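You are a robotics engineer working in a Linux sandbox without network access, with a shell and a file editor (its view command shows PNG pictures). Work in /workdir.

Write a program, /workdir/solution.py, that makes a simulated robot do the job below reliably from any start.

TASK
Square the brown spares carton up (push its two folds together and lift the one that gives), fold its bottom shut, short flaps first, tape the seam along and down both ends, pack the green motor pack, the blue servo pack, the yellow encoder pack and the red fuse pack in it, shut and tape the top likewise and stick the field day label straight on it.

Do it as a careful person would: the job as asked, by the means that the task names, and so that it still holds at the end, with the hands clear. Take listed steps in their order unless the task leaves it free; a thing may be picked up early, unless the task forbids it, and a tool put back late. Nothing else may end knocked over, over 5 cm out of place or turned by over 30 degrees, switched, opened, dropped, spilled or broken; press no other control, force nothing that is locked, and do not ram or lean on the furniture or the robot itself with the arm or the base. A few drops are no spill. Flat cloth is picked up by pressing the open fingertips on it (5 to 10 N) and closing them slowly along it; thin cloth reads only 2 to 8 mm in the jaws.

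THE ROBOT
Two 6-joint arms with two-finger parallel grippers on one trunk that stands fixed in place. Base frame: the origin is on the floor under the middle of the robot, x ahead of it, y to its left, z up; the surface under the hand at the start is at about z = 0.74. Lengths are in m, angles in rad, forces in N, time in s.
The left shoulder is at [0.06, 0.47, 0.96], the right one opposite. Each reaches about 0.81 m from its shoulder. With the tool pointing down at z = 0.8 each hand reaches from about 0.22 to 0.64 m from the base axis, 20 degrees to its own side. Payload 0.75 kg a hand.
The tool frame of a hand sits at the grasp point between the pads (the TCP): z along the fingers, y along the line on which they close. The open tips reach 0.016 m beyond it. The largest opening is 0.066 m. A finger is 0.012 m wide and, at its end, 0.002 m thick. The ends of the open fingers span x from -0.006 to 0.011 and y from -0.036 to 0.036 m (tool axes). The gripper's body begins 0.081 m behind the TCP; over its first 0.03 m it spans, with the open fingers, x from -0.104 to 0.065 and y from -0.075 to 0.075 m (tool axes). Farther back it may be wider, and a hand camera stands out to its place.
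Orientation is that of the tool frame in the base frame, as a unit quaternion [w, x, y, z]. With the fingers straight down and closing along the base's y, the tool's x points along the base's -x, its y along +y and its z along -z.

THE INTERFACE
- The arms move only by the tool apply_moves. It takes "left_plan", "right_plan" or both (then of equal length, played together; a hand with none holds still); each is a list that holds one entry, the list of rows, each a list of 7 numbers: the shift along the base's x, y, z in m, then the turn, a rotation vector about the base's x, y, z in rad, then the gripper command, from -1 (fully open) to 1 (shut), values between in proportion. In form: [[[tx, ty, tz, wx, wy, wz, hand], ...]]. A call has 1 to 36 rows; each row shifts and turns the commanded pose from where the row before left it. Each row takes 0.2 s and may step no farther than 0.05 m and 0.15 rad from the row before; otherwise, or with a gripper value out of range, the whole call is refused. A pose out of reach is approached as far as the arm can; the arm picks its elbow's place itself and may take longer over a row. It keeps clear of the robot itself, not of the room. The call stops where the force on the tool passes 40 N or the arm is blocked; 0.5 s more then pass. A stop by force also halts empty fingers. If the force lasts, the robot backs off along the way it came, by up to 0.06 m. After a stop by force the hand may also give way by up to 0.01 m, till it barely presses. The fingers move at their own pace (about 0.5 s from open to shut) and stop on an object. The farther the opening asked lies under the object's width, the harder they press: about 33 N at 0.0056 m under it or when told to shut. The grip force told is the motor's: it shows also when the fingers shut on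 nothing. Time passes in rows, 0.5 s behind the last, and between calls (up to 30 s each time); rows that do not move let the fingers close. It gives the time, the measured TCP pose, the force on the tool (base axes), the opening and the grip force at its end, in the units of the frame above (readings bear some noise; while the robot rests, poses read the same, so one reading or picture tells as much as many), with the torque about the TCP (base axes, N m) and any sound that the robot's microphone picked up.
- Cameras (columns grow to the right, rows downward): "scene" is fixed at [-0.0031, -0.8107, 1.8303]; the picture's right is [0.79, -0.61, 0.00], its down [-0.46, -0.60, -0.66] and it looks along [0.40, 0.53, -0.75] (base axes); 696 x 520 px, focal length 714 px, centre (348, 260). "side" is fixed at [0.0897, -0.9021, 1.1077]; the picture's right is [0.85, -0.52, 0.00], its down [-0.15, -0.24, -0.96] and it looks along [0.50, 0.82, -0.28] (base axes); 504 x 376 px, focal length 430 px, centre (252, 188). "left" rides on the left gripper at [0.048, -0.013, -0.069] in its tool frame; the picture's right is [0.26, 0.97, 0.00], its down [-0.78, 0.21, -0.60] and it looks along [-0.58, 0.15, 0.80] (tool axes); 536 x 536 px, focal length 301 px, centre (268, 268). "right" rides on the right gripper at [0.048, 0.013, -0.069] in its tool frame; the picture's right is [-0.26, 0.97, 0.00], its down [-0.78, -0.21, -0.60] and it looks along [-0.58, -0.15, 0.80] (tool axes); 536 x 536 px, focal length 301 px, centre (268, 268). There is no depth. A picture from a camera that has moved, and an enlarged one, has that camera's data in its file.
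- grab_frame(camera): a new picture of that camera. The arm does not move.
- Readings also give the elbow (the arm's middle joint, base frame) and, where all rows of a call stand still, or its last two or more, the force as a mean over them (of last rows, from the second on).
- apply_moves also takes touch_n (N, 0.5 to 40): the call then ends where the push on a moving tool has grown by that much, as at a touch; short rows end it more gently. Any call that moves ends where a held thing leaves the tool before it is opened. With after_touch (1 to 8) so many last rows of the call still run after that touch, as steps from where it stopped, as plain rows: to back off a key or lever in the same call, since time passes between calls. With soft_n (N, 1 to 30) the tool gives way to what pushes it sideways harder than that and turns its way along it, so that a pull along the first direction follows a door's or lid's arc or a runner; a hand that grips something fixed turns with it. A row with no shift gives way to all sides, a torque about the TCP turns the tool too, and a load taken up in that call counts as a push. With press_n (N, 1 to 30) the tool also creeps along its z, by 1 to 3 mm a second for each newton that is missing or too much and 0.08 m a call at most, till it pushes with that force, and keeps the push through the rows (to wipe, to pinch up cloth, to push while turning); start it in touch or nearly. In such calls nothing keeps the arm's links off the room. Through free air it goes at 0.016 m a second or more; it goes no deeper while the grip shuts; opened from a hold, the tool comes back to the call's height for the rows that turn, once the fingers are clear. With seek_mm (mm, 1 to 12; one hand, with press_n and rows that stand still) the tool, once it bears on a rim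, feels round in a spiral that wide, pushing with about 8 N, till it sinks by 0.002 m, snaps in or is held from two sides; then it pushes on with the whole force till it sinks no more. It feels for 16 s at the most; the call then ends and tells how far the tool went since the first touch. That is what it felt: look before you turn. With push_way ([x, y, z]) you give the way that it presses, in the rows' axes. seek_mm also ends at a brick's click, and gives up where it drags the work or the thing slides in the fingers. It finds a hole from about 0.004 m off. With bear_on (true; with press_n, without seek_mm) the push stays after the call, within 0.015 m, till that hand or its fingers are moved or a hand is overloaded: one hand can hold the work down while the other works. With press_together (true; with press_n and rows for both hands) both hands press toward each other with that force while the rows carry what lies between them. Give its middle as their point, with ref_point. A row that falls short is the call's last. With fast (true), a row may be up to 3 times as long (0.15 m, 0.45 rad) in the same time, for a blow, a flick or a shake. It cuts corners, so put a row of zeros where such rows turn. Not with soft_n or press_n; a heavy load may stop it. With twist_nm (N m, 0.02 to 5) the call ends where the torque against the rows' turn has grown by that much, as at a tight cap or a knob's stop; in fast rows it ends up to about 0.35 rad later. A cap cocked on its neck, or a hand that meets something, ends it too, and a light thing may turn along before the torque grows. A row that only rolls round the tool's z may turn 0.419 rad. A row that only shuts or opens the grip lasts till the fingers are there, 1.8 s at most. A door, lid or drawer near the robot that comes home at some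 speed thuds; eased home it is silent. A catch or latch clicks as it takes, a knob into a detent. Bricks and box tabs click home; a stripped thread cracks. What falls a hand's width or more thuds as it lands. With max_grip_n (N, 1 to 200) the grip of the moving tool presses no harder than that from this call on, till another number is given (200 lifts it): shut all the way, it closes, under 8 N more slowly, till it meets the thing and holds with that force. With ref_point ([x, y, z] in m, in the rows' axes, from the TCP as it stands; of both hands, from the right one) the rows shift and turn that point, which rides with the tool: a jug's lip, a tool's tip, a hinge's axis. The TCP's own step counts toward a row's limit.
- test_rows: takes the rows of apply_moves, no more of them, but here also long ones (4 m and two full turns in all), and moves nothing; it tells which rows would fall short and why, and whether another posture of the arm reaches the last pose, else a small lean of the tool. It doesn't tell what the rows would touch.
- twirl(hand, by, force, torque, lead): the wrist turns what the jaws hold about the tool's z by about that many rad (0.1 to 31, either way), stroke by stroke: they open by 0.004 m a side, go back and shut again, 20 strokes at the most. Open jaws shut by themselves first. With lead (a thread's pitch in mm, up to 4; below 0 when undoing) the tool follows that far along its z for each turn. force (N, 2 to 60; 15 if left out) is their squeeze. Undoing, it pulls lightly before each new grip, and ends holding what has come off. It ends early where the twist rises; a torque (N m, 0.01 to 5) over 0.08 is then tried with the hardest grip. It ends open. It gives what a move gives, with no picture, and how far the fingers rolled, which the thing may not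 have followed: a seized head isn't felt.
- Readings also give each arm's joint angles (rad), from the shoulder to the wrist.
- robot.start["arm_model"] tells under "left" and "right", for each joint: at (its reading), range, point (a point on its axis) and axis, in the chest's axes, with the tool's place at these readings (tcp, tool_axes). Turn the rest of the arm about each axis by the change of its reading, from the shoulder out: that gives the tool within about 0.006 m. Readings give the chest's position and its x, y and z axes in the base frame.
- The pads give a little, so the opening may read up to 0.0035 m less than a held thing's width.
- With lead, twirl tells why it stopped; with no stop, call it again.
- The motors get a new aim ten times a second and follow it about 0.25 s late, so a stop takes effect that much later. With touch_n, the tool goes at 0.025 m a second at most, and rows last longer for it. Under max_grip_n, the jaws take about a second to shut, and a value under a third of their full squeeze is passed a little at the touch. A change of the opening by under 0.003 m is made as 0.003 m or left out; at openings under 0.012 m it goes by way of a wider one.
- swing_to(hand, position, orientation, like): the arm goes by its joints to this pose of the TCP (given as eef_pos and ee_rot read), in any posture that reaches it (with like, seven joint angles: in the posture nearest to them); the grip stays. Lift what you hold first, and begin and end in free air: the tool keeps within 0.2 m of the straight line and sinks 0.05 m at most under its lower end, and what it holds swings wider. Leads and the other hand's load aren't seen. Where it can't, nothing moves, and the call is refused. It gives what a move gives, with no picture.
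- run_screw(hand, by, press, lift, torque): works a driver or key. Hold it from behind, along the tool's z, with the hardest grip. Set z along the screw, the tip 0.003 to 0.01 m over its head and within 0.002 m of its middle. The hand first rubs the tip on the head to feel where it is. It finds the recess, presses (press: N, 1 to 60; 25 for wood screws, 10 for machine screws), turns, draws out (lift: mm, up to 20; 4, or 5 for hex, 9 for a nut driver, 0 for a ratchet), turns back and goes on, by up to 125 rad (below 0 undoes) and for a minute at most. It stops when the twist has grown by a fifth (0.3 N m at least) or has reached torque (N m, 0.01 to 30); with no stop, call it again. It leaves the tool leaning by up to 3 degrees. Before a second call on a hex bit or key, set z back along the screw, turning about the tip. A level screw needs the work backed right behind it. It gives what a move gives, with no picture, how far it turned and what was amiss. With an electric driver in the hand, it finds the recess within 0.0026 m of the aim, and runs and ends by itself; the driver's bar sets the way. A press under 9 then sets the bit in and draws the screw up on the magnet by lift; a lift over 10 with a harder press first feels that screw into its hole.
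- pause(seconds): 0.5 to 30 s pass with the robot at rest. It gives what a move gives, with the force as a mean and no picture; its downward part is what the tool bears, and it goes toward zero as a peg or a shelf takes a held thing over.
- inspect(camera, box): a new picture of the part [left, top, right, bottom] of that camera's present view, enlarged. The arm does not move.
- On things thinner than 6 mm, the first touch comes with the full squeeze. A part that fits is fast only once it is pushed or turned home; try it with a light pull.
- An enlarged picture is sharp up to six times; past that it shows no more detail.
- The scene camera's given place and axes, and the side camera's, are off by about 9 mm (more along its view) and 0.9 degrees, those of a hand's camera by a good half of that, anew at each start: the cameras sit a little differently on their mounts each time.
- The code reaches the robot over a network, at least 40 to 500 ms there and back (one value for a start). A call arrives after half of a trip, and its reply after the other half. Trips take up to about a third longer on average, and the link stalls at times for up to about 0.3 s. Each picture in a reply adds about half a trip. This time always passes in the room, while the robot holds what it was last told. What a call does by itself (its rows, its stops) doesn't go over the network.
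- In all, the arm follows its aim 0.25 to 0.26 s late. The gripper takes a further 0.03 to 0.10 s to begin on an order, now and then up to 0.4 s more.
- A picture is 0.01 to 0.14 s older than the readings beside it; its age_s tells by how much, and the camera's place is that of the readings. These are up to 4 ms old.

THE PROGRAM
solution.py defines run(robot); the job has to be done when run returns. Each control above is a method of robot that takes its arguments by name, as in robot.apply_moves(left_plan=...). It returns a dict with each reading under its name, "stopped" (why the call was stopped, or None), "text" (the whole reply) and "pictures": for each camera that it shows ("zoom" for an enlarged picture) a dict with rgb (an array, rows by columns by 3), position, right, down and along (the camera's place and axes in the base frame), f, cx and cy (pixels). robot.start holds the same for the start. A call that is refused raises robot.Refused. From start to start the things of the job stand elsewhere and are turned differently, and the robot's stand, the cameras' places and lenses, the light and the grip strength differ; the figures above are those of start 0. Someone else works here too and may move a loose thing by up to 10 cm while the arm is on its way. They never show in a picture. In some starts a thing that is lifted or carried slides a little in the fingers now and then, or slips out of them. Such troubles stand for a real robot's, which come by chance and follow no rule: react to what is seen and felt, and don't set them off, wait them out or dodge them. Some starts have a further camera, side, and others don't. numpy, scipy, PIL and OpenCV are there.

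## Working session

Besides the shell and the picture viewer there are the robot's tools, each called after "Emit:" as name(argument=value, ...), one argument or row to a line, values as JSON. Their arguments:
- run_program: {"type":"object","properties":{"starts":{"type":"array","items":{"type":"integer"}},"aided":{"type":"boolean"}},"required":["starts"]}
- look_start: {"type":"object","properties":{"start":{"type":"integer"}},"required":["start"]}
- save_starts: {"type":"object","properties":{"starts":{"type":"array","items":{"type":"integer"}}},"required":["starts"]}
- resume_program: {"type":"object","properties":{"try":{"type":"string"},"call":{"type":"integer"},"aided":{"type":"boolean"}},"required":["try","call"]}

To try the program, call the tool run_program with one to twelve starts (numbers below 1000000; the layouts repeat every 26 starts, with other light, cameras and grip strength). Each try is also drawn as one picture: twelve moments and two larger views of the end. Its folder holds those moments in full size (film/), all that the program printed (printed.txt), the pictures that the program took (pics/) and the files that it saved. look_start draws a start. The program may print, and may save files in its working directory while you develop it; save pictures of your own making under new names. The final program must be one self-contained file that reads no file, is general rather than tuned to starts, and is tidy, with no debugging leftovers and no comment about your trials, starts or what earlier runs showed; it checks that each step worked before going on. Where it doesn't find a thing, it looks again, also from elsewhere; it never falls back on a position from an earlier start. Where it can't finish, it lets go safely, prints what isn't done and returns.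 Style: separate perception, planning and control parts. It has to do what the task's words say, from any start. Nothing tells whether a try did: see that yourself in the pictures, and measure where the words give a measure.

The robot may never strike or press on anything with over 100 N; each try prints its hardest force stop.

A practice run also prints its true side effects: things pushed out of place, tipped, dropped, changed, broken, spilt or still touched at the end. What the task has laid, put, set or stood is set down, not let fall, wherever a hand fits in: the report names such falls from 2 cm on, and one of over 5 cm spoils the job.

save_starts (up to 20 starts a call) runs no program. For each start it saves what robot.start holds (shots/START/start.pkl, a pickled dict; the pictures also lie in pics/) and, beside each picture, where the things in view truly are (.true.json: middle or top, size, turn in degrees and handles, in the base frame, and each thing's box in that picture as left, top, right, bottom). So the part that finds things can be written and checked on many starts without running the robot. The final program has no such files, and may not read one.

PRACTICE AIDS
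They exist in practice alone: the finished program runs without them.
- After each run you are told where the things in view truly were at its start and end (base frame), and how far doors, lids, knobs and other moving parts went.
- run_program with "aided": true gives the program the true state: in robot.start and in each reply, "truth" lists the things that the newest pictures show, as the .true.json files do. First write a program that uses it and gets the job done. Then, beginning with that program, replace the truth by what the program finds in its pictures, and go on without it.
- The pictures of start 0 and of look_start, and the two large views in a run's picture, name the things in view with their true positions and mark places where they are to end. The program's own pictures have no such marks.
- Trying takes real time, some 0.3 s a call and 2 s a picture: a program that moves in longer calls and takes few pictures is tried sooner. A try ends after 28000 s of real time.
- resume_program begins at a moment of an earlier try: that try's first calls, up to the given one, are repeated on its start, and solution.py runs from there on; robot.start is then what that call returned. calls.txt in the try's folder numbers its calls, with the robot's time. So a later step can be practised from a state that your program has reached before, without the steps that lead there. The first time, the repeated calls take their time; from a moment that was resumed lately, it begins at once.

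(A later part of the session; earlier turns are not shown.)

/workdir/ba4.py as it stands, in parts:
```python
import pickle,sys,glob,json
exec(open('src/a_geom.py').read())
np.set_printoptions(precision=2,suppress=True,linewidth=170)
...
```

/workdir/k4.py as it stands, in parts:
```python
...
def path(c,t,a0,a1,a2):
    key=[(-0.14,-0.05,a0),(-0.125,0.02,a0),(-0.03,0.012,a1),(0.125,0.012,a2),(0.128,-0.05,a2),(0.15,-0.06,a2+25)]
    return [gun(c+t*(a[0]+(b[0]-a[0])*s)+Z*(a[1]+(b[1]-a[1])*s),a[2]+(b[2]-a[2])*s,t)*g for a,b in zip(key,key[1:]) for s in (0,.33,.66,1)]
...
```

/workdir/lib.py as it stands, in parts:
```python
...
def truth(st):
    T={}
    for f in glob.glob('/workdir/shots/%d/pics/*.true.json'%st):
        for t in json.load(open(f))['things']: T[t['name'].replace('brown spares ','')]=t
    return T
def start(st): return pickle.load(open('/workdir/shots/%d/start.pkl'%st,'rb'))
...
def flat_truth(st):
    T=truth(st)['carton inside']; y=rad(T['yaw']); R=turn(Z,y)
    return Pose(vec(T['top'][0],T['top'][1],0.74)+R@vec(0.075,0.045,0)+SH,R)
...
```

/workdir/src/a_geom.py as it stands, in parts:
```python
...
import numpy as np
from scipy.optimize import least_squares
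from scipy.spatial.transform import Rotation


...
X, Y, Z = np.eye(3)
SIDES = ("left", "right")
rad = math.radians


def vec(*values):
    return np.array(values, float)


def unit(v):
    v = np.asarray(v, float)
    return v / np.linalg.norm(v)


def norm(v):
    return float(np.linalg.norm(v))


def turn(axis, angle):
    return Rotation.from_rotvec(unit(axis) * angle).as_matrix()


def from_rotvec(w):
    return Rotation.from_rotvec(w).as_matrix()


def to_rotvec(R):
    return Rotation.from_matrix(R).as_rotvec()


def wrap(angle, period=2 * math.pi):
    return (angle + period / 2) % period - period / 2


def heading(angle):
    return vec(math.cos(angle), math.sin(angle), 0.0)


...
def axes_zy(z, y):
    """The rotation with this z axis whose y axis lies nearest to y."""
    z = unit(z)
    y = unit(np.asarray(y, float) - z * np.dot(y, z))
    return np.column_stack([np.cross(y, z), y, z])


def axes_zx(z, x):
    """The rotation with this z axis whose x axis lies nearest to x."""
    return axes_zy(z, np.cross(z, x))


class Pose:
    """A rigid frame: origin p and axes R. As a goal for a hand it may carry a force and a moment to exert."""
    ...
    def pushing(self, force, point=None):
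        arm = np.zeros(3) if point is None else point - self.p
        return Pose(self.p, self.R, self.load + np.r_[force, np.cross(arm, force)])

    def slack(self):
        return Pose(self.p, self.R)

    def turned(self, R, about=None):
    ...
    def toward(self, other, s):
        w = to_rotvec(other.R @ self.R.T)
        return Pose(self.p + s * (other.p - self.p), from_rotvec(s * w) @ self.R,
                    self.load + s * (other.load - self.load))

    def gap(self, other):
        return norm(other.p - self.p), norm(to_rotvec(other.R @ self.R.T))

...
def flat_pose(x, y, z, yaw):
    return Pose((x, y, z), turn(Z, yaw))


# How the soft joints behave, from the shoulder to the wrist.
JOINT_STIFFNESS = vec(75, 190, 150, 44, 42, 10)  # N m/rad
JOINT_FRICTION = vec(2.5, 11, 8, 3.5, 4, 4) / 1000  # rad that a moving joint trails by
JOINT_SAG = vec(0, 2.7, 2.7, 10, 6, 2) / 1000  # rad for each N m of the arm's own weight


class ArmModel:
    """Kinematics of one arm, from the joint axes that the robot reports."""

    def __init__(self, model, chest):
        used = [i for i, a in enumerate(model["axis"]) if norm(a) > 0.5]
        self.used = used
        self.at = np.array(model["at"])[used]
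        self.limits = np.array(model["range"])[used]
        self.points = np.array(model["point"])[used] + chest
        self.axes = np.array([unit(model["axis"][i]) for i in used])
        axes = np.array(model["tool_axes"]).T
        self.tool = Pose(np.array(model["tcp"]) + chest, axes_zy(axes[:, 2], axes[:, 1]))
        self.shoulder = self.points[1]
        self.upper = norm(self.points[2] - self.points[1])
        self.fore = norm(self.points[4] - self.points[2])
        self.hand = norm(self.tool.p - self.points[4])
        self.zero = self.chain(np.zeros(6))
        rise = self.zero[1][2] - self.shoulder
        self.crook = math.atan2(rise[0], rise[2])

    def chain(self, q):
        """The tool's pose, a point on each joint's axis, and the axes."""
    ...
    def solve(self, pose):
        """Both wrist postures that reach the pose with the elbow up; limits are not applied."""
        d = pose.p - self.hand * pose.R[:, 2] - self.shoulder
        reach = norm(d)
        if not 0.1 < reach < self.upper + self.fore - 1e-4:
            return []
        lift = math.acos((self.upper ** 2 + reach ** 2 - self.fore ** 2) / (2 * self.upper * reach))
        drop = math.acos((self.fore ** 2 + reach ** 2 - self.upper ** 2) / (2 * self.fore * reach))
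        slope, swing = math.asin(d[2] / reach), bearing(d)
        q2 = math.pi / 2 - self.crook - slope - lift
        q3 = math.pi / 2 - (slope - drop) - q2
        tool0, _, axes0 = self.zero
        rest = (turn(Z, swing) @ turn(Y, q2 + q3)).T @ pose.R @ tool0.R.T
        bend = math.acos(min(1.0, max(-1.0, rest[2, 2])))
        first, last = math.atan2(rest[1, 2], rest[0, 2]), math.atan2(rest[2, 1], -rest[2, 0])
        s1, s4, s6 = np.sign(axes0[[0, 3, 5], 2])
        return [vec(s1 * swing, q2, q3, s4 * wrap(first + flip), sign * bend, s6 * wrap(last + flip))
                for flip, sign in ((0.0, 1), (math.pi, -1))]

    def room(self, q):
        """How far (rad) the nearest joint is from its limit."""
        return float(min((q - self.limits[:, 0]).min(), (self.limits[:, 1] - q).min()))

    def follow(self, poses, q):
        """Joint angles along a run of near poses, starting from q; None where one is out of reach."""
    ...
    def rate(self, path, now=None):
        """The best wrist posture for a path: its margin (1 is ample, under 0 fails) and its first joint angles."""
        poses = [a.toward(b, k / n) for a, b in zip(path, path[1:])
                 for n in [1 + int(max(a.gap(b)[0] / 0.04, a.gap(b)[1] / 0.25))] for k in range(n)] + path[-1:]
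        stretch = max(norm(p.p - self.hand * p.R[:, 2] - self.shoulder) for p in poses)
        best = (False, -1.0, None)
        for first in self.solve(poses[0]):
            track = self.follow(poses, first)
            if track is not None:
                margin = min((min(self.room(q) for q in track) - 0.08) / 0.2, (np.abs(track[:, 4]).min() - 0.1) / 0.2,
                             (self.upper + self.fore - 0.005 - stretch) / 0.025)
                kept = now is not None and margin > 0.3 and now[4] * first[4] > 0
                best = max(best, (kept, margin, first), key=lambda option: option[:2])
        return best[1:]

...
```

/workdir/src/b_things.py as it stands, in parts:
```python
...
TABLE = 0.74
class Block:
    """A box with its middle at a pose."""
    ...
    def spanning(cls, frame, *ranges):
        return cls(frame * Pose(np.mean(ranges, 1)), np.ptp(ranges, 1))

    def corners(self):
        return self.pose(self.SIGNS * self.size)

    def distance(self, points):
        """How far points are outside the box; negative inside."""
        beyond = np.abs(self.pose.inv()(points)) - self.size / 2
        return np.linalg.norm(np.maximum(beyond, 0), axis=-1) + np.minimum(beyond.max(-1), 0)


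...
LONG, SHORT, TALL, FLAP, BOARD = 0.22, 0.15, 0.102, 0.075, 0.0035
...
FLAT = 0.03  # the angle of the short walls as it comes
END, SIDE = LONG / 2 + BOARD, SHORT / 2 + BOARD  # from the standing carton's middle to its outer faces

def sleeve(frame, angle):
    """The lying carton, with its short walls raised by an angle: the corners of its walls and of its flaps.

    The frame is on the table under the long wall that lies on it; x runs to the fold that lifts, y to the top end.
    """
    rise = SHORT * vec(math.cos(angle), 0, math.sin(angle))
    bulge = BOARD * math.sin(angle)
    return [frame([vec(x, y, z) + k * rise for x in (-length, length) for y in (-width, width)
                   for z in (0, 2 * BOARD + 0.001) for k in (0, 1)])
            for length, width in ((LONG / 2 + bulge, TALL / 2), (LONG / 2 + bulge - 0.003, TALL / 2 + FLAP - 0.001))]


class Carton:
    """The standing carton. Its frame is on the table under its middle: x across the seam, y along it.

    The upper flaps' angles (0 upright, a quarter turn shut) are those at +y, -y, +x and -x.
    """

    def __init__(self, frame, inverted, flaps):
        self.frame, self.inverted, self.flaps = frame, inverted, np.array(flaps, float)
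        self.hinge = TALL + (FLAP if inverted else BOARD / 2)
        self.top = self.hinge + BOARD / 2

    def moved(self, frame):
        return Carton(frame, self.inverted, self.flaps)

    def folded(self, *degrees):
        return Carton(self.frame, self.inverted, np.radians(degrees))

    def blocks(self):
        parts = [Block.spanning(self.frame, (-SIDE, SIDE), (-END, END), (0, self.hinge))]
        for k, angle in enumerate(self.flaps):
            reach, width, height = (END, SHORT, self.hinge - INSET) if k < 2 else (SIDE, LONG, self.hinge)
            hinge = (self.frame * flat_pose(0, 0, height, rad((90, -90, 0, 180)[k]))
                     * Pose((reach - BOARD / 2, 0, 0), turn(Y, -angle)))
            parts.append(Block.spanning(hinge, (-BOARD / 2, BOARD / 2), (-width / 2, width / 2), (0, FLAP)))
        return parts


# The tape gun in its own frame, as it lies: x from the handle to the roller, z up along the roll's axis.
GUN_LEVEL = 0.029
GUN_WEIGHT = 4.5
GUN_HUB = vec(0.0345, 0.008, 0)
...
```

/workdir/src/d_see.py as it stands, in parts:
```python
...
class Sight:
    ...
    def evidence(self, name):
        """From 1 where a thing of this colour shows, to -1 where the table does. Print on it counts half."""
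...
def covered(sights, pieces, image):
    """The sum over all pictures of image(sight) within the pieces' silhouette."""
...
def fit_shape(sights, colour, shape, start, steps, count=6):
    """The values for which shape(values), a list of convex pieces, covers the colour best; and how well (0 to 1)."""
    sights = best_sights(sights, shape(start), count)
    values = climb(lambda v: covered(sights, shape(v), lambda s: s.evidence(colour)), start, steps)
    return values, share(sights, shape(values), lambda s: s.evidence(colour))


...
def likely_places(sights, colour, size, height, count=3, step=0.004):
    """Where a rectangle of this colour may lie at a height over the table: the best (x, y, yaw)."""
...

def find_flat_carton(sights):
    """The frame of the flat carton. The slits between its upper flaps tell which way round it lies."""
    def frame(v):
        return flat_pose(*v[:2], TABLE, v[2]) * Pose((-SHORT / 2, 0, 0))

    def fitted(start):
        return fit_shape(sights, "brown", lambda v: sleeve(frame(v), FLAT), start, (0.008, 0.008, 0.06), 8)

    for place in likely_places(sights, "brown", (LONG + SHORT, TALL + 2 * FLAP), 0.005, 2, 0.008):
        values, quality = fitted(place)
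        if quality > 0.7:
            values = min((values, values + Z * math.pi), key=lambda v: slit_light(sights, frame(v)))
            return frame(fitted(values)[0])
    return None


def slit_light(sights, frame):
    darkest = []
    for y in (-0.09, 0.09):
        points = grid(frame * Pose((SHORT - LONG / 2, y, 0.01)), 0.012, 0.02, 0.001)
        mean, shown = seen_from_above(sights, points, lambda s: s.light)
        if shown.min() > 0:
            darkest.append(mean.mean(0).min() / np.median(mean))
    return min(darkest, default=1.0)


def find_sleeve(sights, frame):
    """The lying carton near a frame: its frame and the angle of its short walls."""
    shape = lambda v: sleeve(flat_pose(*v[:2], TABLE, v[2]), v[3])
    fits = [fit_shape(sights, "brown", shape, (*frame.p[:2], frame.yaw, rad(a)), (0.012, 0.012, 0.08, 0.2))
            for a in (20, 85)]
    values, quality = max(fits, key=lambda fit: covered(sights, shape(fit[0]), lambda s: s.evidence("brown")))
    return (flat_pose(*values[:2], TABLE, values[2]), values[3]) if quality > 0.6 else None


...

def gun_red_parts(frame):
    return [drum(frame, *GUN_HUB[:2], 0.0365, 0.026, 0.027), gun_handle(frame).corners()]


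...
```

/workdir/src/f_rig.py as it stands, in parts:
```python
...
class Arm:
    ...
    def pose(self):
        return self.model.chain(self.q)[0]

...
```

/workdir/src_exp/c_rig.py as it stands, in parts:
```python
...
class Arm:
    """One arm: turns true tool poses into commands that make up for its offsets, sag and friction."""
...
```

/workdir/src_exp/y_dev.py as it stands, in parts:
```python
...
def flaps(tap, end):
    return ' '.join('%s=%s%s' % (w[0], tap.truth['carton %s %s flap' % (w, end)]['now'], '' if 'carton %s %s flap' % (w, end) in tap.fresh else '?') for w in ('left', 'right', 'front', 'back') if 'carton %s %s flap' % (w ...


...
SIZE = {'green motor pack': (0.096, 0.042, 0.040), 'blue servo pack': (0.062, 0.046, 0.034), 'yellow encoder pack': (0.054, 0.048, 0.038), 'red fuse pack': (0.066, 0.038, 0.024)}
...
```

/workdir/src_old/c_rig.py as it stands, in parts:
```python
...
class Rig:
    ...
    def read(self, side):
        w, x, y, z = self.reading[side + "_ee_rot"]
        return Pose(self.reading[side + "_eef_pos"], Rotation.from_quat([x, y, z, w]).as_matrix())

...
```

View /workdir/v/a.png

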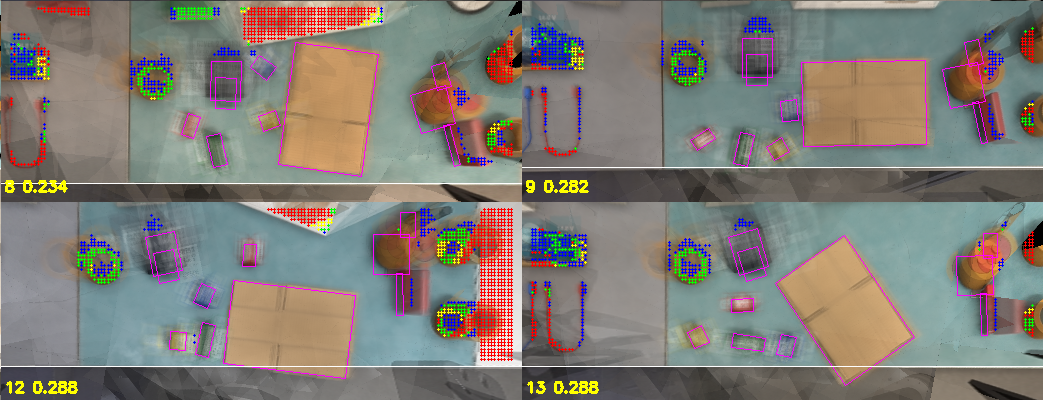

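```bash
cd /workdir; for f in e7 e8 e9 e10 e11; do echo "#### $f"; cat exp/$f.py; done; python3 - <<'EOF'
exec(open('lib.py').read())
for st in range(26):
    try: T=truth(st)
    except Exception as e: print(st,e); continue
    if not T: print(st,'none'); continue
    F=flat_truth(st); l=T.get('field day label'); g=T.get('red tape gun')
    print(st,'c %.2f %.2f %4d'%(*F.p[:2],math.degrees(F.yaw)),'l %.2f %.2f %3d'%(*l['centre'][:2],l['yaw']+90) if l else 'l -','g %.2f %.2f %d'%(*g['centre'][:2],g['yaw']) if g else 'g -',' '.join('%s %.2f %.2f %4d'%(n[0],*T[n]['centre'][:2],T[n]['yaw']) for n in SIZE if n in T and T[n]['centre'][1]<0.02))
EOF
```

```text
#### e7
def run(robot):
    tap,rig=begin(robot); rng=np.random.default_rng(1)
    for i in range(26):
        g={}
        for s,sg in (('left',1),('right',-1)):
            m=rig.model[s]
            for _ in range(2000):
                p=vec(rng.uniform(0.28,0.52),sg*rng.uniform(0.1,0.45),rng.uniform(0.92,1.05))
                tilt=rad(rng.uniform(0,80)); az=-sg*rad(rng.uniform(-10,120))
                z=math.sin(tilt)*heading(az)-math.cos(tilt)*Z
                P=Pose(p,axes_zy(z,rng.normal(size=3)))
                look=P.R@vec(-0.58,0.15*sg,0.8)
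                if look[2]>-0.35 or look[0]<-0.1: continue
                qs=[q for q in m.solve(P) if q[4]>0.3 and m.room(q)>0.15 and q[2]>0.35]
                if not qs: continue
                a=rig.joints(s); ps=[m.chain(a+(qs[0]-a)*k/10)[0].p for k in range(11)]
                if min(x[2] for x in ps)>0.9 and max(x[0] for x in ps)<0.56 and min(sg*x[1] for x in ps)>0.08 and np.abs(qs[0]-a).max()<2: break
            g[s]=P
        if rig.swing(g): print('stop',i)
        tap.grab_frame(camera='left'); tap.grab_frame(camera='right')
    show(rig)
#### e8
def run(robot):
    tap,rig=begin(robot,'009:34'); tip=vec(0,0,0.016); dry=robot.start.get('dry')
    B=body(tap); e=B.R[:,0]; ang=lambda: tap.truth['carton left wall']['now']
    def st(tag):
        print(tag,(B.inv()(rig.read('left')(tip))*1000).round(),(B.inv()(rig.read('right')(tip))*1000).round(),rig.force('left').round(),rig.force('right').round(),ang(),tap.truth['carton inside']['top'][2],tap.n)
    rig.go({'right':rig.aim['right'].shifted(e*0.04+Z*0.08),'left':rig.aim['left'].shifted(-e*0.12+Z*0.08)})
    dev_move_pack(tap,rig,'yellow encoder pack',(0.41,0.42),0)
    dev_move_pack(tap,rig,'blue servo pack',(0.50,0.39),0)
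    R=down(rad(90)); p=B((0.075,0,0))
    rig.go({'right':[at(R,TIP,(p[0],p[1],0.80))]});rig.go({'right':[at(R,TIP,(p[0],p[1],0.742))]},speed=0.05)
    rig.go({'right':rig.aim['right'].shifted(vec(-0.02,0.11,0))},speed=0.06); rig.go({'right':rig.aim['right'].shifted(Z*0.08)})
    B=B.shifted(vec(-0.02,0.11,0)) if dry else body(tap); e=B.R[:,0]; print(B.p,np.degrees(B.yaw),tap.n)
    rig.set_jaws({'left':0,'right':0})
    RL=axes_zy(e*math.tan(rad(40))-Z,-e); RR=axes_zy(-e*math.tan(rad(40))-Z,-e)
    g={'left':at(RL,tip,B((-0.125,0,0.06))),'right':at(RR,tip,B((0.275,0,0.06)))}
    rig.go(g); g={s:p.shifted(-Z*0.035) for s,p in g.items()}; rig.go(g); rig.settle(g); st('ready')
    for k in range(4):
        dz={s:(B.inv()(rig.read(s)(tip))[2]-(0.002 if s=='left' else 0.007)) for s in SIDES}
        if max(dz.values())<0.001: break
        rig.go({s:rig.aim[s].shifted(-Z*max(0,dz[s])) for s in SIDES},speed=0.05)
    st('down')
    for F in (8,15,22,30):
        mid=(rig.read('left').p-rig.read('right').p)/2
        r=tap.apply_moves(left_plan=[[[0,0,0,0,0,0,1]]*12],right_plan=[[[0,0,0,0,0,0,1]]*12],press_together=True,press_n=F); rig.note(r)
        st(F); print(r['stopped'],[l for l in r['text'].split('\n') if not l.startswith(('left', 'right', 'time_s', 'chest', 'truth'))])
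        if F in (8,30): snap(tap,'push','side',B((0.25,0,0.01)),0.10); snap(tap,'push','side',B((-0.11,0,0.01)),0.15)
        if ang()>4: break
#### e9
def run(robot):
    tap,rig=begin(robot,'016:69'); tip=vec(0,0,0.016); dry=robot.start.get('dry')
    B=body(tap); e=B.R[:,0]; ang=lambda: tap.truth['carton left wall']['now']
    def st(tag):
        print(tag,(B.inv()(rig.read('left')(tip))*1000).round(),(B.inv()(rig.read('right')(tip))*1000).round(),rig.force('left').round(),rig.force('right').round(),ang(),tap.truth['carton inside']['top'],tap.n)
    rig.go({'left':rig.aim['left'].shifted(-Z*0.010)},speed=0.03); st('pre')
    for F in (8,15,22,30):
        r=tap.apply_moves(left_plan=[[[0,0,0,0,0,0,1]]*12],right_plan=[[[0,0,0,0,0,0,1]]*12],press_together=True,press_n=F); rig.note(r)
        st(F); print(r['stopped'],[l for l in r['text'].split('\n') if not l.startswith(('left', 'right', 'time_s', 'chest', 'truth'))])
        if F in (15,30): snap(tap,'push','side',B((0.25,0,0.01)),0.10); snap(tap,'push','scene',B((-0.11,0,0.01)),0.15)
        if ang()>4 or B.inv()(rig.read('left')(tip))[0]>-0.06: break
#### e10
def run(robot):
    tap,rig=begin(robot,'016:61'); tip=vec(0,0,0.016); dry=robot.start.get('dry')
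    B=body(tap); e=B.R[:,0]; f=B.R[:,1]
    snap(tap,'slot','side',B((0.04,-0.1,0.005)),0.08)
    snap(tap,'fold','side',B((0.26,-0.05,0.005)),0.06)
    R=axes_zx(-Z+0.6*f,-f)
    rig.go({'right':at(R,tip,B((0.285,-0.07,0.08)))}); rig.go({'right':at(R,tip,B((0.285,-0.07,0.015)))})
    hsnap(tap,'fold','right',B((0.26,-0.048,0.008)),0.04)
    rig.go({'right':[at(R,tip,B((0.285,-0.07,0.08))),at(R,tip,B((0.2,-0.07,0.08)))]})
    R=axes_zx(-Z+0.6*f-0.4*e,-f)
    rig.go({'right':at(R,tip,B((0.1,-0.13,0.05)))})
    hsnap(tap,'slot','right',B((0.04,-0.12,0.008)),0.06)
#### e11
def run(robot):
    tap,rig=begin(robot,'017:70'); tip=vec(0,0,0.016); dry=robot.start.get('dry')
    B=body(tap); e=B.R[:,0]; ang=lambda: tap.truth['carton left wall']['now']
    def st(tag):
        print(tag,(B.inv()(rig.read('left')(tip))*1000).round(),(B.inv()(rig.read('right')(tip))*1000).round(),rig.force('left').round(),rig.force('right').round(),ang(),tap.truth['carton inside']['top'],tap.n)
    def push(F,l,r,n=8):
        o=tap.apply_moves(left_plan=[[list(np.array(l)/n)+[0,0,0,1]]*n],right_plan=[[list(np.array(r)/n)+[0,0,0,1]]*n],press_together=True,press_n=F); rig.note(o)
        st('%d %s'%(F,r)); 
        if o['stopped']: print(o['stopped'])
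    rig.go({'right':rig.aim['right'].shifted(Z*0.008)},speed=0.03); st('up')
    push(8,(0,0,0),(0,0,0),12)
    snap(tap,'push','side',B((0.255,0,0.01)),0.05)
    push(12,(-0.008,0,0),(-0.004,0,0.004))
    push(12,(0,0,0),(0,0,0.012))
    snap(tap,'push','side',B((0.255,0,0.015)),0.05)
    for F in (16,20,20):
        push(F,(-0.011,0,0),(-0.006,0,0.006))
        if ang()>4: break
    snap(tap,'push','side',B((0.25,0,0.02)),0.08); snap(tap,'push','scene',B((-0.11,0,0.01)),0.15)
0 c 0.54 -0.28  -84 l 0.58 0.08  -1 g - g 0.37 -0.04  -35 b 0.52 -0.03   90
1 c 0.52 -0.22  -87 l 0.64 0.14  -5 g - b 0.41 0.01    4
2 c 0.45 -0.23  -74 l 0.60 0.05  35 g - 
3 c 0.49 -0.31 -111 l 0.58 0.00  15 g - g 0.45 -0.07  173 r 0.36 0.01 -160
4 c 0.46 -0.34 -109 l 0.58 -0.03  26 g - b 0.44 -0.06   81 r 0.33 -0.10   60
5 c 0.44 -0.35  -89 l 0.64 -0.14   4 g - g 0.37 -0.11   -2 b 0.39 -0.00   76
6 c 0.40 -0.35 -113 l 0.56 -0.01  -1 g - g 0.32 -0.06 -116
7 c 0.46 -0.25 -105 l 0.61 0.08 -29 g - g 0.36 -0.02   -7
8 c 0.46 -0.30   -7 l 0.50 0.01   0 g 0.43 -0.63 15 b 0.58 -0.10   53 y 0.42 -0.12  109
9 c 0.48 -0.35  -89 l 0.57 -0.03   0 g - g 0.34 0.01  -12 b 0.45 -0.12 -175 y 0.34 -0.09  120
10 c 0.42 -0.25  -99 l 0.59 0.05   3 g - b 0.51 0.01 -121
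11 c 0.39 -0.22  -86 l 0.58 0.08   3 g - 
12 c 0.40 -0.18  -96 l 0.58 0.19  13 g - r 0.62 -0.06  177
13 c 0.46 -0.29 -145 l 0.59 -0.01  17 g - g 0.35 0.01  -99 b 0.34 -0.11  -13
14 c 0.54 -0.35  -68 l 0.61 -0.04  14 g - g 0.34 -0.01  -90 b 0.44 -0.10  -41
15 c 0.50 -0.22  -89 l 0.60 0.10   1 g - 
16 c 0.53 -0.25  -94 l 0.60 0.10  -4 g - 
17 c 0.52 -0.30  -29 l 0.61 -0.10  -2 g - g 0.36 0.01   78 b 0.49 -0.05  -49
18 c 0.39 -0.17  -84 l 0.62 0.15  30 g - 
19 c 0.48 -0.18  -84 l 0.62 0.09  -3 g - 
20 c 0.39 -0.28  -86 l 0.55 0.03   3 g - y 0.35 0.00  168
21 c 0.45 -0.33  -80 l 0.62 -0.04  29 g - b 0.43 -0.06  -66
22 c 0.49 -0.36  -68 l 0.62 -0.15  21 g - g 0.33 -0.07   98 b 0.53 -0.05  105
23 c 0.48 -0.25  -89 l 0.57 0.07   0 g - b 0.48 -0.01  179
24 c 0.45 -0.29 -121 l 0.59 0.07  18 g - 
25 c 0.53 -0.25  -89 l 0.62 0.07   0 g - 
```

```bash
cd /workdir; grep -l -i "drag\|25)" exp/e[1-6].py; sed -n 1,45p exp/e2.py | cut -c1-220; ls runs | head -20; for r in runs/00[2-5]*; do echo "== $r"; head -c 900 $r/printed.txt; done
```

```text
exp/e2.py
exp/e5.py
exp/e6.py
def at(R,tip,p): return Pose(np.array(p)-R@tip,R)
def body(tap):
    T=tap.truth['carton inside']; y=rad(T['yaw']); R=turn(Z,y)
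    return Pose(vec(T['top'][0],T['top'][1],0.74)+R@vec(0,0.045,0),R)
def run(robot):
    tap,rig=begin(robot)
    DOWN=axes_zy(-Z,Y); tip=vec(0.0025,0,0.016)
    def press(local,dz,shift,tw,tag):
        B=body(tap); p=B(local); R=axes_zy(-Z,-B.R[:,0])
        rig.go({'right':at(R,tip,(p[0],p[1],0.79))})
        rig.go({'right':at(R,tip,(p[0],p[1],0.752))},speed=0.05);show(rig,tag,['right'])
        rig.go({'right':at(R,tip,(p[0],p[1],0.752-dz))},speed=0.05);show(rig,tag,['right'])
        a=rig.aim['right']
        if norm(shift): rig.go({'right':a.shifted(shift)},speed=0.05);show(rig,'  drag',['right']); cstate(tap)
        if tw: rig.go({'right':rig.aim['right'].turned(turn(Z,rad(tw)))},spin=0.3);show(rig,'  twist',['right']); cstate(tap)
        rig.go({'right':rig.aim['right'].shifted(Z*0.05)})
    press((0.0,0,0),0.015,vec(-0.09,-0.0,0),15,'mid')
    press((-0.06,-0.10,0),0.015,vec(0,0,0),-15,'corner')
    press((0.10,0,0),0.015,vec(0,0,0),15,'hinge')
    press((0.17,0,0),0.015,vec(0,0,0),-15,'right')
    B=body(tap); print(B.p,np.degrees(B.yaw), tap.n)
    e=B.R[:,0]
    RL=axes_zx(e-Z*1.1,Z)
    RR=axes_zy(-e-Z*1.3,Z); tipR=vec(0.0025,-0.034,0.016)
    rig.go({'left':at(RL,tip,B((-0.125,0,0.1))),'right':at(RR,tipR,B((0.275,0,0.1)))}); show(rig)
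    g={'left':at(RL,tip,B((-0.125,0,0.02))),'right':at(RR,tipR,B((0.275,0,0.02)))}
    rig.go(g); rig.settle(g); show(rig)
    rig.go({s:rig.aim[s].shifted(-Z*0.024) for s in SIDES},speed=0.04); show(rig); print(B.inv()(rig.read('left')(tip)),B.inv()(rig.read('right')(tipR)))
    snap(tap,'down','side',B((0.1,0,0.04)),0.5)
    rig.go({'left':rig.aim['left'].shifted(e*0.015),'right':rig.aim['right'].shifted(-e*0.03)},speed=0.03); show(rig); cstate(tap)
    print(B.inv()(rig.read('left')(tip)),B.inv()(rig.read('right')(tipR)),tap.n)
    snap(tap,'push','side',B((0.1,0,0.04)),0.5)
    a0=rig.aim['right']
    for th in (10,20,35,50,70,90,105):
        t=rad(th); r=0.143
        rig.go({'right':a0.shifted(e*r*(math.cos(t)-1)+Z*r*math.sin(t))},speed=0.05); show(rig,str(th)); cstate(tap)
        if th in (20,50,90,105): snap(tap,'th%d'%th,'side',B((0.1,0,0.07)),0.5)
    print(tap.n)
    rig.go({'right':rig.aim['right'].shifted(e*0.08+Z*0.03)},speed=0.05); cstate(tap)
    tap.pause(seconds=3); cstate(tap)
    snap(tap,'end','side',B((0.1,0,0.07)),0.5);snap(tap,'end')
003_start0
004_start0
005_start25
006_start25
007_start25
008_start25
009_start25
010_start25
011_start25
012_start25
013_start25
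014_start25
014_start4
015_start25
016_start25
017_start25
018_start25
019_start25
020_start25
021_start25
== runs/003_start0
['Refused', '_answer', '_n', 'start']
dict_keys(['stopped', 'text', 'time_s', 'left_eef_pos', 'left_ee_rot', 'left_ft_force', 'left_moment', 'left_finger_gap', 'left_finger_force', 'left_joint angles', 'left_elbow', 'right_eef_pos', 'right_ee_rot', 'right_ft_force', 'right_moment', 'right_finger_gap', 'right_finger_force', 'right_joint angles', 'right_elbow', 'chest position', 'chest== runs/004_start0
go 9 wall 2.1 2.4 None [] err [-5.2  1.2  0.8] [ 0.2  0.5 -0.2] [-3.7, 1.2, -0.3]
time_s: 2.4
left_eef_pos: [0.3469, 0.0572, 0.9869]
left_ee_rot: [-0.006, 0.003, 1.0, 0.008]
left_ft_force: [-1.1, 3.0, -1.4]
left_moment: [-0.02, -0.06, 0.0]
left_finger_gap: 0.066
left_finger_force: 0.1
left_joint angles: [0.963, 0.546, 0.0, 1.019, 0.002, 1.595, 0.956]
left_elbow: [0.178, 0.2999, 1.1851]
right_eef_pos: [0.4948, -0.5588, 0.9208]
right_ee_rot: [-0.004, 0.002, 1.0, 0.002]
right_ft_force: [-3.7, 1.2, -0.3]
right_moment: [-0.01, 0.15, -0.02]
right_finger_gap: 0.066
right_finger_force: 0.0
right_joint angles: [-0.202, 0.363, 0.0, 1.543, 0.0, 1.246, -0.201]
right_elbow: [0.2191, -0.503, 1.2191]
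right joints allow a turn about the tool's z of: [3.142, -2.793]
chest position: [-0.0001, 0.0001, 0.96]
chest axes: [[1.0, 0.0, 0.0], [0.0, 1.0, 0.0], [0.0, 0.0, 1.0]]
1.0098607540130615 dict_keys(['stopp== runs/005_start25
 |l p[0.419 0.12  1.006] e[-1. -0.  6.] r[ 1.  0. -1.] f[1. 1. 2.] g65.9 |r p[ 0.418 -0.152  0.931] e[-2. -2.  1.] r[-0.  0.  0.] f[-1. -1.  1.] g65.9
Traceback (most recent call last):
  File "solution.py", line 343, in run
    snap(tap,'side_open','left'); snap(tap,'sc','side',(0.42,-0.15,1.02),0.4)
    ~~~~^^^^^^^^^^^^^^^^^^^^^^^^
  File "solution.py", line 322, in snap
    tap.k = getattr(tap, 'k', 0) + 1
            ~~~~~~~~~~~~~~~~~~~~~^~~
TypeError: unsupported operand type(s) for +: 'function' and 'int'
```

```bash
cd /workdir; for r in runs/00[6-8]*; do echo "== $r"; head -14 $r/printed.txt | cut -c1-170; done
```

```text
== runs/006_start25
 |l p[0.419 0.12  1.006] e[-1. -0.  6.] r[ 1.  0. -1.] f[1. 1. 2.] g65.9 |r p[ 0.418 -0.152  0.931] e[-2. -2.  1.] r[-0.  0.  0.] f[-1. -1.  1.] g65.9
 |r p[ 0.546 -0.618  0.899] e[-4.  2. -1.] r[ 1.  0. -1.] f[-6.  2. -1.] g65.9
{'name': 'red tape gun', 'centre': [0.544, -0.566, 0.769], 'size': [0.307, 0.125, 0.058], 'yaw': 10.0, 'tilt': 0, 'foot_top_z': [0.74, 0.798], 'handles': [[0.455, -0.599,
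 |r p[ 0.588 -0.606  0.872] e[-31.  -6.   2.] r[ 1.  3. -0.] f[ 4. -0. -0.] g65.9
{'name': 'red tape gun', 'centre': [0.544, -0.566, 0.769], 'size': [0.307, 0.125, 0.058], 'yaw': 10.0, 'tilt': 0, 'foot_top_z': [0.74, 0.798], 'handles': [[0.455, -0.599,
 |r p[ 0.391 -0.625  0.927] e[-29.  -5.   7.] r[ 1.  3. -0.] f[ 5. -1.  0.] g65.9
{'name': 'red tape gun', 'centre': [0.544, -0.566, 0.769], 'size': [0.307, 0.125, 0.058], 'yaw': 10.0, 'tilt': 0, 'foot_top_z': [0.74, 0.798], 'handles': [[0.455, -0.599,
[[ 0.      1.      0.    ]
 [ 0.7071  0.     -0.7071]
 [-0.7071  0.     -0.7071]] [[-1.      0.      0.    ]
 [ 0.      0.7071  0.7071]
 [ 0.      0.7071 -0.7071]]
 |l p[ 0.515 -0.025  0.842] e[ -5.   5. -21.] r[1. 2. 0.] f[ 8. -6. -3.] g65.9 |r p[ 0.493 -0.455  0.9  ] e[-29.  -7.  15.] r[1. 2. 1.] f[-1.  0.  0.] g65.9
 |l p[ 0.516 -0.031  0.78 ] e[-4.  4. -3.] r[ 0.  0. -0.] f[-5.  4.  3.] g65.9 |r p[ 0.492 -0.45   0.822] e[-30.  -8.  17.] r[1. 1. 1.] f[0. 0. 2.] g65.9
== runs/007_start25
mid |r p[ 0.521 -0.177  0.772] e[-2. -2.  4.] r[ 0.  0. -0.] f[0. 0. 1.] g65.9
mid |r p[ 0.523 -0.176  0.769] e[ 1. -1. 16.] r[ 1. -1. -0.] f[-5. -3. 17.] g65.9
  drag |r p[ 0.448 -0.18   0.77 ] e[15. -5. 17.] r[ 1. -2.  0.] f[ 9.  2. 14.] g65.7
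 in [0.401, -0.179, 0.818] y-87.0 bb=0 bt=0 bw=178 fb=0 ft=0 lb=0 lt=0 lw=2 rt=0 rw=2
  twist |r p[ 0.44  -0.178  0.769] e[ 8. -3. 16.] r[ 1. -1. -1.] f[-2. -4. 20.] g65.9
 in [0.401, -0.179, 0.818] y-87.0 bb=0 bt=0 bw=178 fb=0 ft=0 lb=0 lt=0 lw=2 rb=0 rw=2
corner |r p[ 0.339 -0.127  0.774] e[-1. -2.  6.] r[ 0. -0.  0.] f[0. 0. 1.] g65.9
corner |r p[ 0.34  -0.126  0.766] e[-1. -1. 13.] r[ 1. -0.  0.] f[-3. -5. 22.] g65.9
  twist |r p[ 0.347 -0.128  0.767] e[ 7. -3. 14.] r[ 1. -1.  1.] f[ 1. -2. 16.] g65.9
 in [0.397, -0.18, 0.819] y-87.0 bb=0 bt=0 bw=178 fb=0 ft=0 lb=0 lt=0 lw=2 rb=0 rw=2
hinge |r p[ 0.446 -0.279  0.774] e[-1. -1.  5.] r[ 1. -0. -0.] f[-0.  0.  2.] g65.9
hinge |r p[ 0.448 -0.28   0.769] e[ 0. -1. 16.] r[ 1. -1. -1.] f[-8. -4. 26.] g65.9
  twist |r p[ 0.446 -0.278  0.769] e[-2.  1. 16.] r[ 1. -0. -3.] f[-13.  -4.  27.] g65.7
 in [0.395, -0.184, 0.822] y-84.0 bb=0 bt=0 bw=178 fb=0 ft=0 lb=0 lw=2 rb=0 rt=0 rw=2
== runs/008_start25
green motor pack |l p[0.442 0.073 0.777] e[-0.  3.  4.] r[2. 0. 0.] f[-1.  1.  6.] g42.2
Traceback (most recent call last):
  File "solution.py", line 375, in run
    dev_move_pack(tap,rig,'red fuse pack',(0.52,0.28),0)
    ~~~~~~~~~~~~~^^^^^^^^^^^^^^^^^^^^^^^^^^^^^^^^^^^^^^^
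  File "solution.py", line 365, in dev_move_pack
    rig.go({side:[Pose(rig.aim[side].p*vec(1,1,0)+Z*max(0.88,rig.aim[side].p[2]),rig.aim[side].R),Pose((c[0],c[1],0.86),R)]})
    ~~~~~~^^^^^^^^^^^^^^^^^^^^^^^^^^^^^^^^^^^^^^^^^^^^^^^^^^^^^^^^^^^^^^^^^^^^^^^^^^^^^^^^^^^^^^^^^^^^^^^^^^^^^^^^^^^^^^^^^^^
  File "solution.py", line 250, in go
    return self.play(self.sample(paths, speed, spin), **options)
```

```bash
cd /workdir; git add -A src exp lib.py mk.sh dry.py >/dev/null 2>&1; git commit -qm "perception" ; python3 - <<'EOF'
s=open('src/a_geom.py').read()
s=s.replace('''from scipy.optimize import least_squares
from scipy.spatial.transform import Rotation
''','''from scipy.spatial import cKDTree
from scipy.spatial.transform import Rotation
''')
s=s.replace('''SIDES = ("left", "right")
''','''SIDES = ("left", "right")
SIGN = {"left": 1, "right": -1}
OTHER = {"left": "right", "right": "left"}
''')
s=s.replace('''def unit(v):
    v = np.asarray(v, float)
    return v / np.linalg.norm(v)


def norm(v):
    return float(np.linalg.norm(v))


def turn(axis, angle):
    return Rotation.from_rotvec(unit(axis) * angle).as_matrix()


def from_rotvec(w):
    return Rotation.from_rotvec(w).as_matrix()


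def to_rotvec(R):
    return Rotation.from_matrix(R).as_rotvec()
''','''def norm(v):
    return math.hypot(*v)


def unit(v):
    return np.asarray(v, float) / norm(v)


def cross(a, b):
    return vec(a[1] * b[2] - a[2] * b[1], a[2] * b[0] - a[0] * b[2], a[0] * b[1] - a[1] * b[0])


def from_rotvec(w):
    return cv2.Rodrigues(np.array(w, float))[0]


def to_rotvec(R):
    return cv2.Rodrigues(R)[0].ravel()


def turn(axis, angle):
    return from_rotvec(unit(axis) * angle)
''')
s=s.replace("np.column_stack([np.cross(y, z), y, z])","np.array([cross(y, z), y, z]).T").replace("axes_zy(z, np.cross(z, x))","axes_zy(z, cross(z, x))").replace("np.r_[force, np.cross(arm, force)]","vec(*force, *cross(arm, force))")
s=s.replace('''    def slack(self):
        return Pose(self.p, self.R)
''','''    def slack(self):
        return Pose(self.p, self.R)
''')
s=s.replace('''    return Pose((x, y, z), turn(Z, yaw))

''','''    return Pose((x, y, z), turn(Z, yaw))


def along(path, step=0.03, angle=0.25):
    """Near poses along the straight lines between a path's waypoints."""
    poses = [path[0]]
    for a, b in zip(path, path[1:]):
        count = 1 + int(max(np.divide(a.gap(b), (step, angle))))
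        poses += [a.toward(b, k / count) for k in range(1, count)] + [b]
    return poses

''')
s=s.replace('''        poses = [a.toward(b, k / n) for a, b in zip(path, path[1:])
                 for n in [1 + int(max(a.gap(b)[0] / 0.04, a.gap(b)[1] / 0.25))] for k in range(n)] + path[-1:]
        stretch = max(norm(p.p - self.hand * p.R[:, 2] - self.shoulder) for p in poses)
        best = (False, -1.0, None)
        for first in self.solve(poses[0]):
            track = self.follow(poses, first)
            if track is not None:
                margin = min((min(self.room(q) for q in track) - 0.08) / 0.2, (np.abs(track[:, 4]).min() - 0.1) / 0.2,
                             (self.upper + self.fore - 0.005 - stretch) / 0.025)
''','''        slack = self.upper + self.fore - max(norm(p.p - self.hand * p.R[:, 2] - self.shoulder) for p in path)
        if slack < 0.005:
            return -1.0 + slack, None
        poses, best = along(path, 0.05), (False, -1.0, None)
        for first in self.solve(poses[0]):
            track = self.follow(poses, first)
            if track is not None:
                margin = min((self.room(track) - 0.08) / 0.2, (np.abs(track[:, 4]).min() - 0.1) / 0.2,
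                             (slack - 0.005) / 0.025)
''')
s=s.replace("        tool0, _, axes0 = self.zero\n        rest = (turn(Z, swing) @ turn(Y, q2 + q3)).T @ pose.R @ tool0.R.T","        rest = (turn(Z, swing) @ turn(Y, q2 + q3)).T @ pose.R @ self.zero.R.T")
s=s.replace("        s1, s4, s6 = np.sign(axes0[[0, 3, 5], 2])\n","        s1, s4, s6 = self.senses\n")
s=s.replace('''        self.zero = self.chain(np.zeros(6))
        rise = self.zero[1][2] - self.shoulder
''','''        self.zero, points, axes = self.chain(np.zeros(6))
        self.senses = np.sign(axes[[0, 3, 5], 2]).tolist()
        rise = points[2] - self.shoulder
''')
open('src/a_geom.py','w').write(s)

s=open('src/b_things.py').read()
s=s.replace('''    def distance(self, points):''','''    def balls(self):
        """Small balls (x, y, z, radius) all over its faces."""
        steps = np.array(list(itertools.product(*(np.linspace(-0.5, 0.5, 2 + int(s / 0.035)) for s in self.size))))
        points = self.pose(steps[np.abs(steps).max(1) == 0.5] * self.size)
        return np.column_stack([points, np.full(len(points), 0.002)])

    def distance(self, points):''')
old=s[s.index('def sleeve('):s.index('class Carton:')]
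new='''class Sleeve:
    """The lying carton, with its short walls raised by an angle.

    Its frame is on the table under the long wall that lies on it: x runs to the fold that lifts, y to the top end.
    """

    def __init__(self, frame, angle=FLAT):
        self.frame, self.angle = frame, angle
        self.rise = SHORT * vec(math.cos(angle), 0, math.sin(angle))
        self.middle = frame * Pose(X * self.rise[0] / 2)

    @classmethod
    def flat(cls, x, y, yaw):
        return cls(flat_pose(x, y, TABLE, yaw) * Pose(-X * SHORT / 2))

    def pieces(self):
        """The corners of its walls and of its flaps."""
        half = LONG / 2 + BOARD * math.sin(self.angle)
        return [self.frame([vec(x, y, z) + k * self.rise for x in (-length, length) for y in (-width, width)
                            for z in (0, 2 * BOARD + 0.001) for k in (0, 1)])
                for length, width in ((half, TALL / 2), (half - 0.003, TALL / 2 + FLAP - 0.001))]

    def blocks(self):
        length, width = END + abs(self.rise[0]) / 2, TALL / 2 + FLAP
        return [Block.spanning(self.middle, (-length, length), (-width, width), (0, self.rise[2] + 2 * BOARD))]


'''
s=s.replace(old,new)
s=s.replace('''        return parts

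''','''        return parts

    def pieces(self):
        return [block.corners() for block in self.blocks()]

''',1)
open('src/b_things.py','w').write(s)

s=open('src/d_see.py').read()
old=s[s.index('def find_flat_carton('):s.index('def slit_light(')]
new='''def find_flat_carton(sights):
    """The flat carton. The slits between its upper flaps tell which way round it lies."""
    def fitted(start):
        return fit_shape(sights, "brown", lambda v: Sleeve.flat(*v).pieces(), start, (0.008, 0.008, 0.06), 8)

    for place in likely_places(sights, "brown", (LONG + SHORT, TALL + 2 * FLAP), 0.005, 2, 0.008):
        values, quality = fitted(place)
        if quality > 0.7:
            values = min((values, values + Z * math.pi), key=lambda v: slit_light(sights, Sleeve.flat(*v).frame))
            return Sleeve.flat(*fitted(values)[0])
    return None


'''
s=s.replace(old,new)
old=s[s.index('def find_sleeve('):s.index('def gun_red_parts(')]
new='''def find_sleeve(sights, guess):
    """The lying carton near a guess."""
    def sleeve(v):
        angle = float(np.clip(v[3], FLAT, rad(135)))
        return Sleeve(flat_pose(*v[:2], TABLE, v[2]) * Pose(-X * SHORT / 2 * math.cos(angle)), angle)

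    starts = [Sleeve(guess.frame, angle) for angle in (FLAT, rad(35), rad(88))]
    fits = [fit_shape(sights, "brown", lambda v: sleeve(v).pieces(), (*start.middle.p[:2], start.frame.yaw, start.angle),
                      (0.012, 0.012, 0.08, 0.15)) for start in starts]
    values, quality = max(fits, key=lambda fit: covered(sights, sleeve(fit[0]).pieces(), lambda s: s.evidence("brown")))
    return sleeve(values) if quality > 0.6 else None


def find_carton(sights, guess):
    """The standing carton near a guess. Flaps that its outline doesn't show keep their guessed angles."""
    def carton(v):
        return Carton(flat_pose(*v[:2], TABLE, v[2]), guess.inverted, np.minimum(v[3:], math.pi / 2))

    values, quality = fit_shape(sights, "brown", lambda v: carton(v).pieces(),
                                (*guess.frame.p[:2], guess.frame.yaw, *guess.flaps), (0.012, 0.012, 0.08) + (0.15,) * 4)
    return carton(values) if quality > 0.6 else None


'''
s=s.replace(old,new)
open('src/d_see.py','w').write(s)
EOF
grep -n "def room" -A3 src/a_geom.py; python3 - <<'EOF'
exec(open('/workdir/lib.py').read())
import time
m=Arm('left',start(0)).model
P=[flat_pose(.4,.1,.8,0)*Pose(R=axes_zx(-Z,-X)),flat_pose(.4,.3,.9,1)*Pose(R=axes_zx(-Z,-X))]
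t=time.time()
for i in range(100): r=m.rate(P)
print(r,(time.time()-t)*10,'ms',len(along(P,0.05)), m.chain(r[1])[0].p)
print(to_rotvec(turn(vec(1,2,3),math.pi-1e-7)),to_rotvec(turn(vec(1,2,3),2e-5)))
EOF
```

```text
189:    def room(self, q):
190-        """How far (rad) the nearest joint is from its limit."""
191-        return float(min((q - self.limits[:, 0]).min(), (self.limits[:, 1] - q).min()))
192-
(2.1361829321739547, array([0.8276, 0.7145, 1.3714, 0.0005, 1.0562, 0.8264])) 0.529780387878418 ms 6 [0.4    0.0999 0.8   ]
[0.8396 1.6793 2.5189] [0. 0. 0.]bash: git: command not found
```

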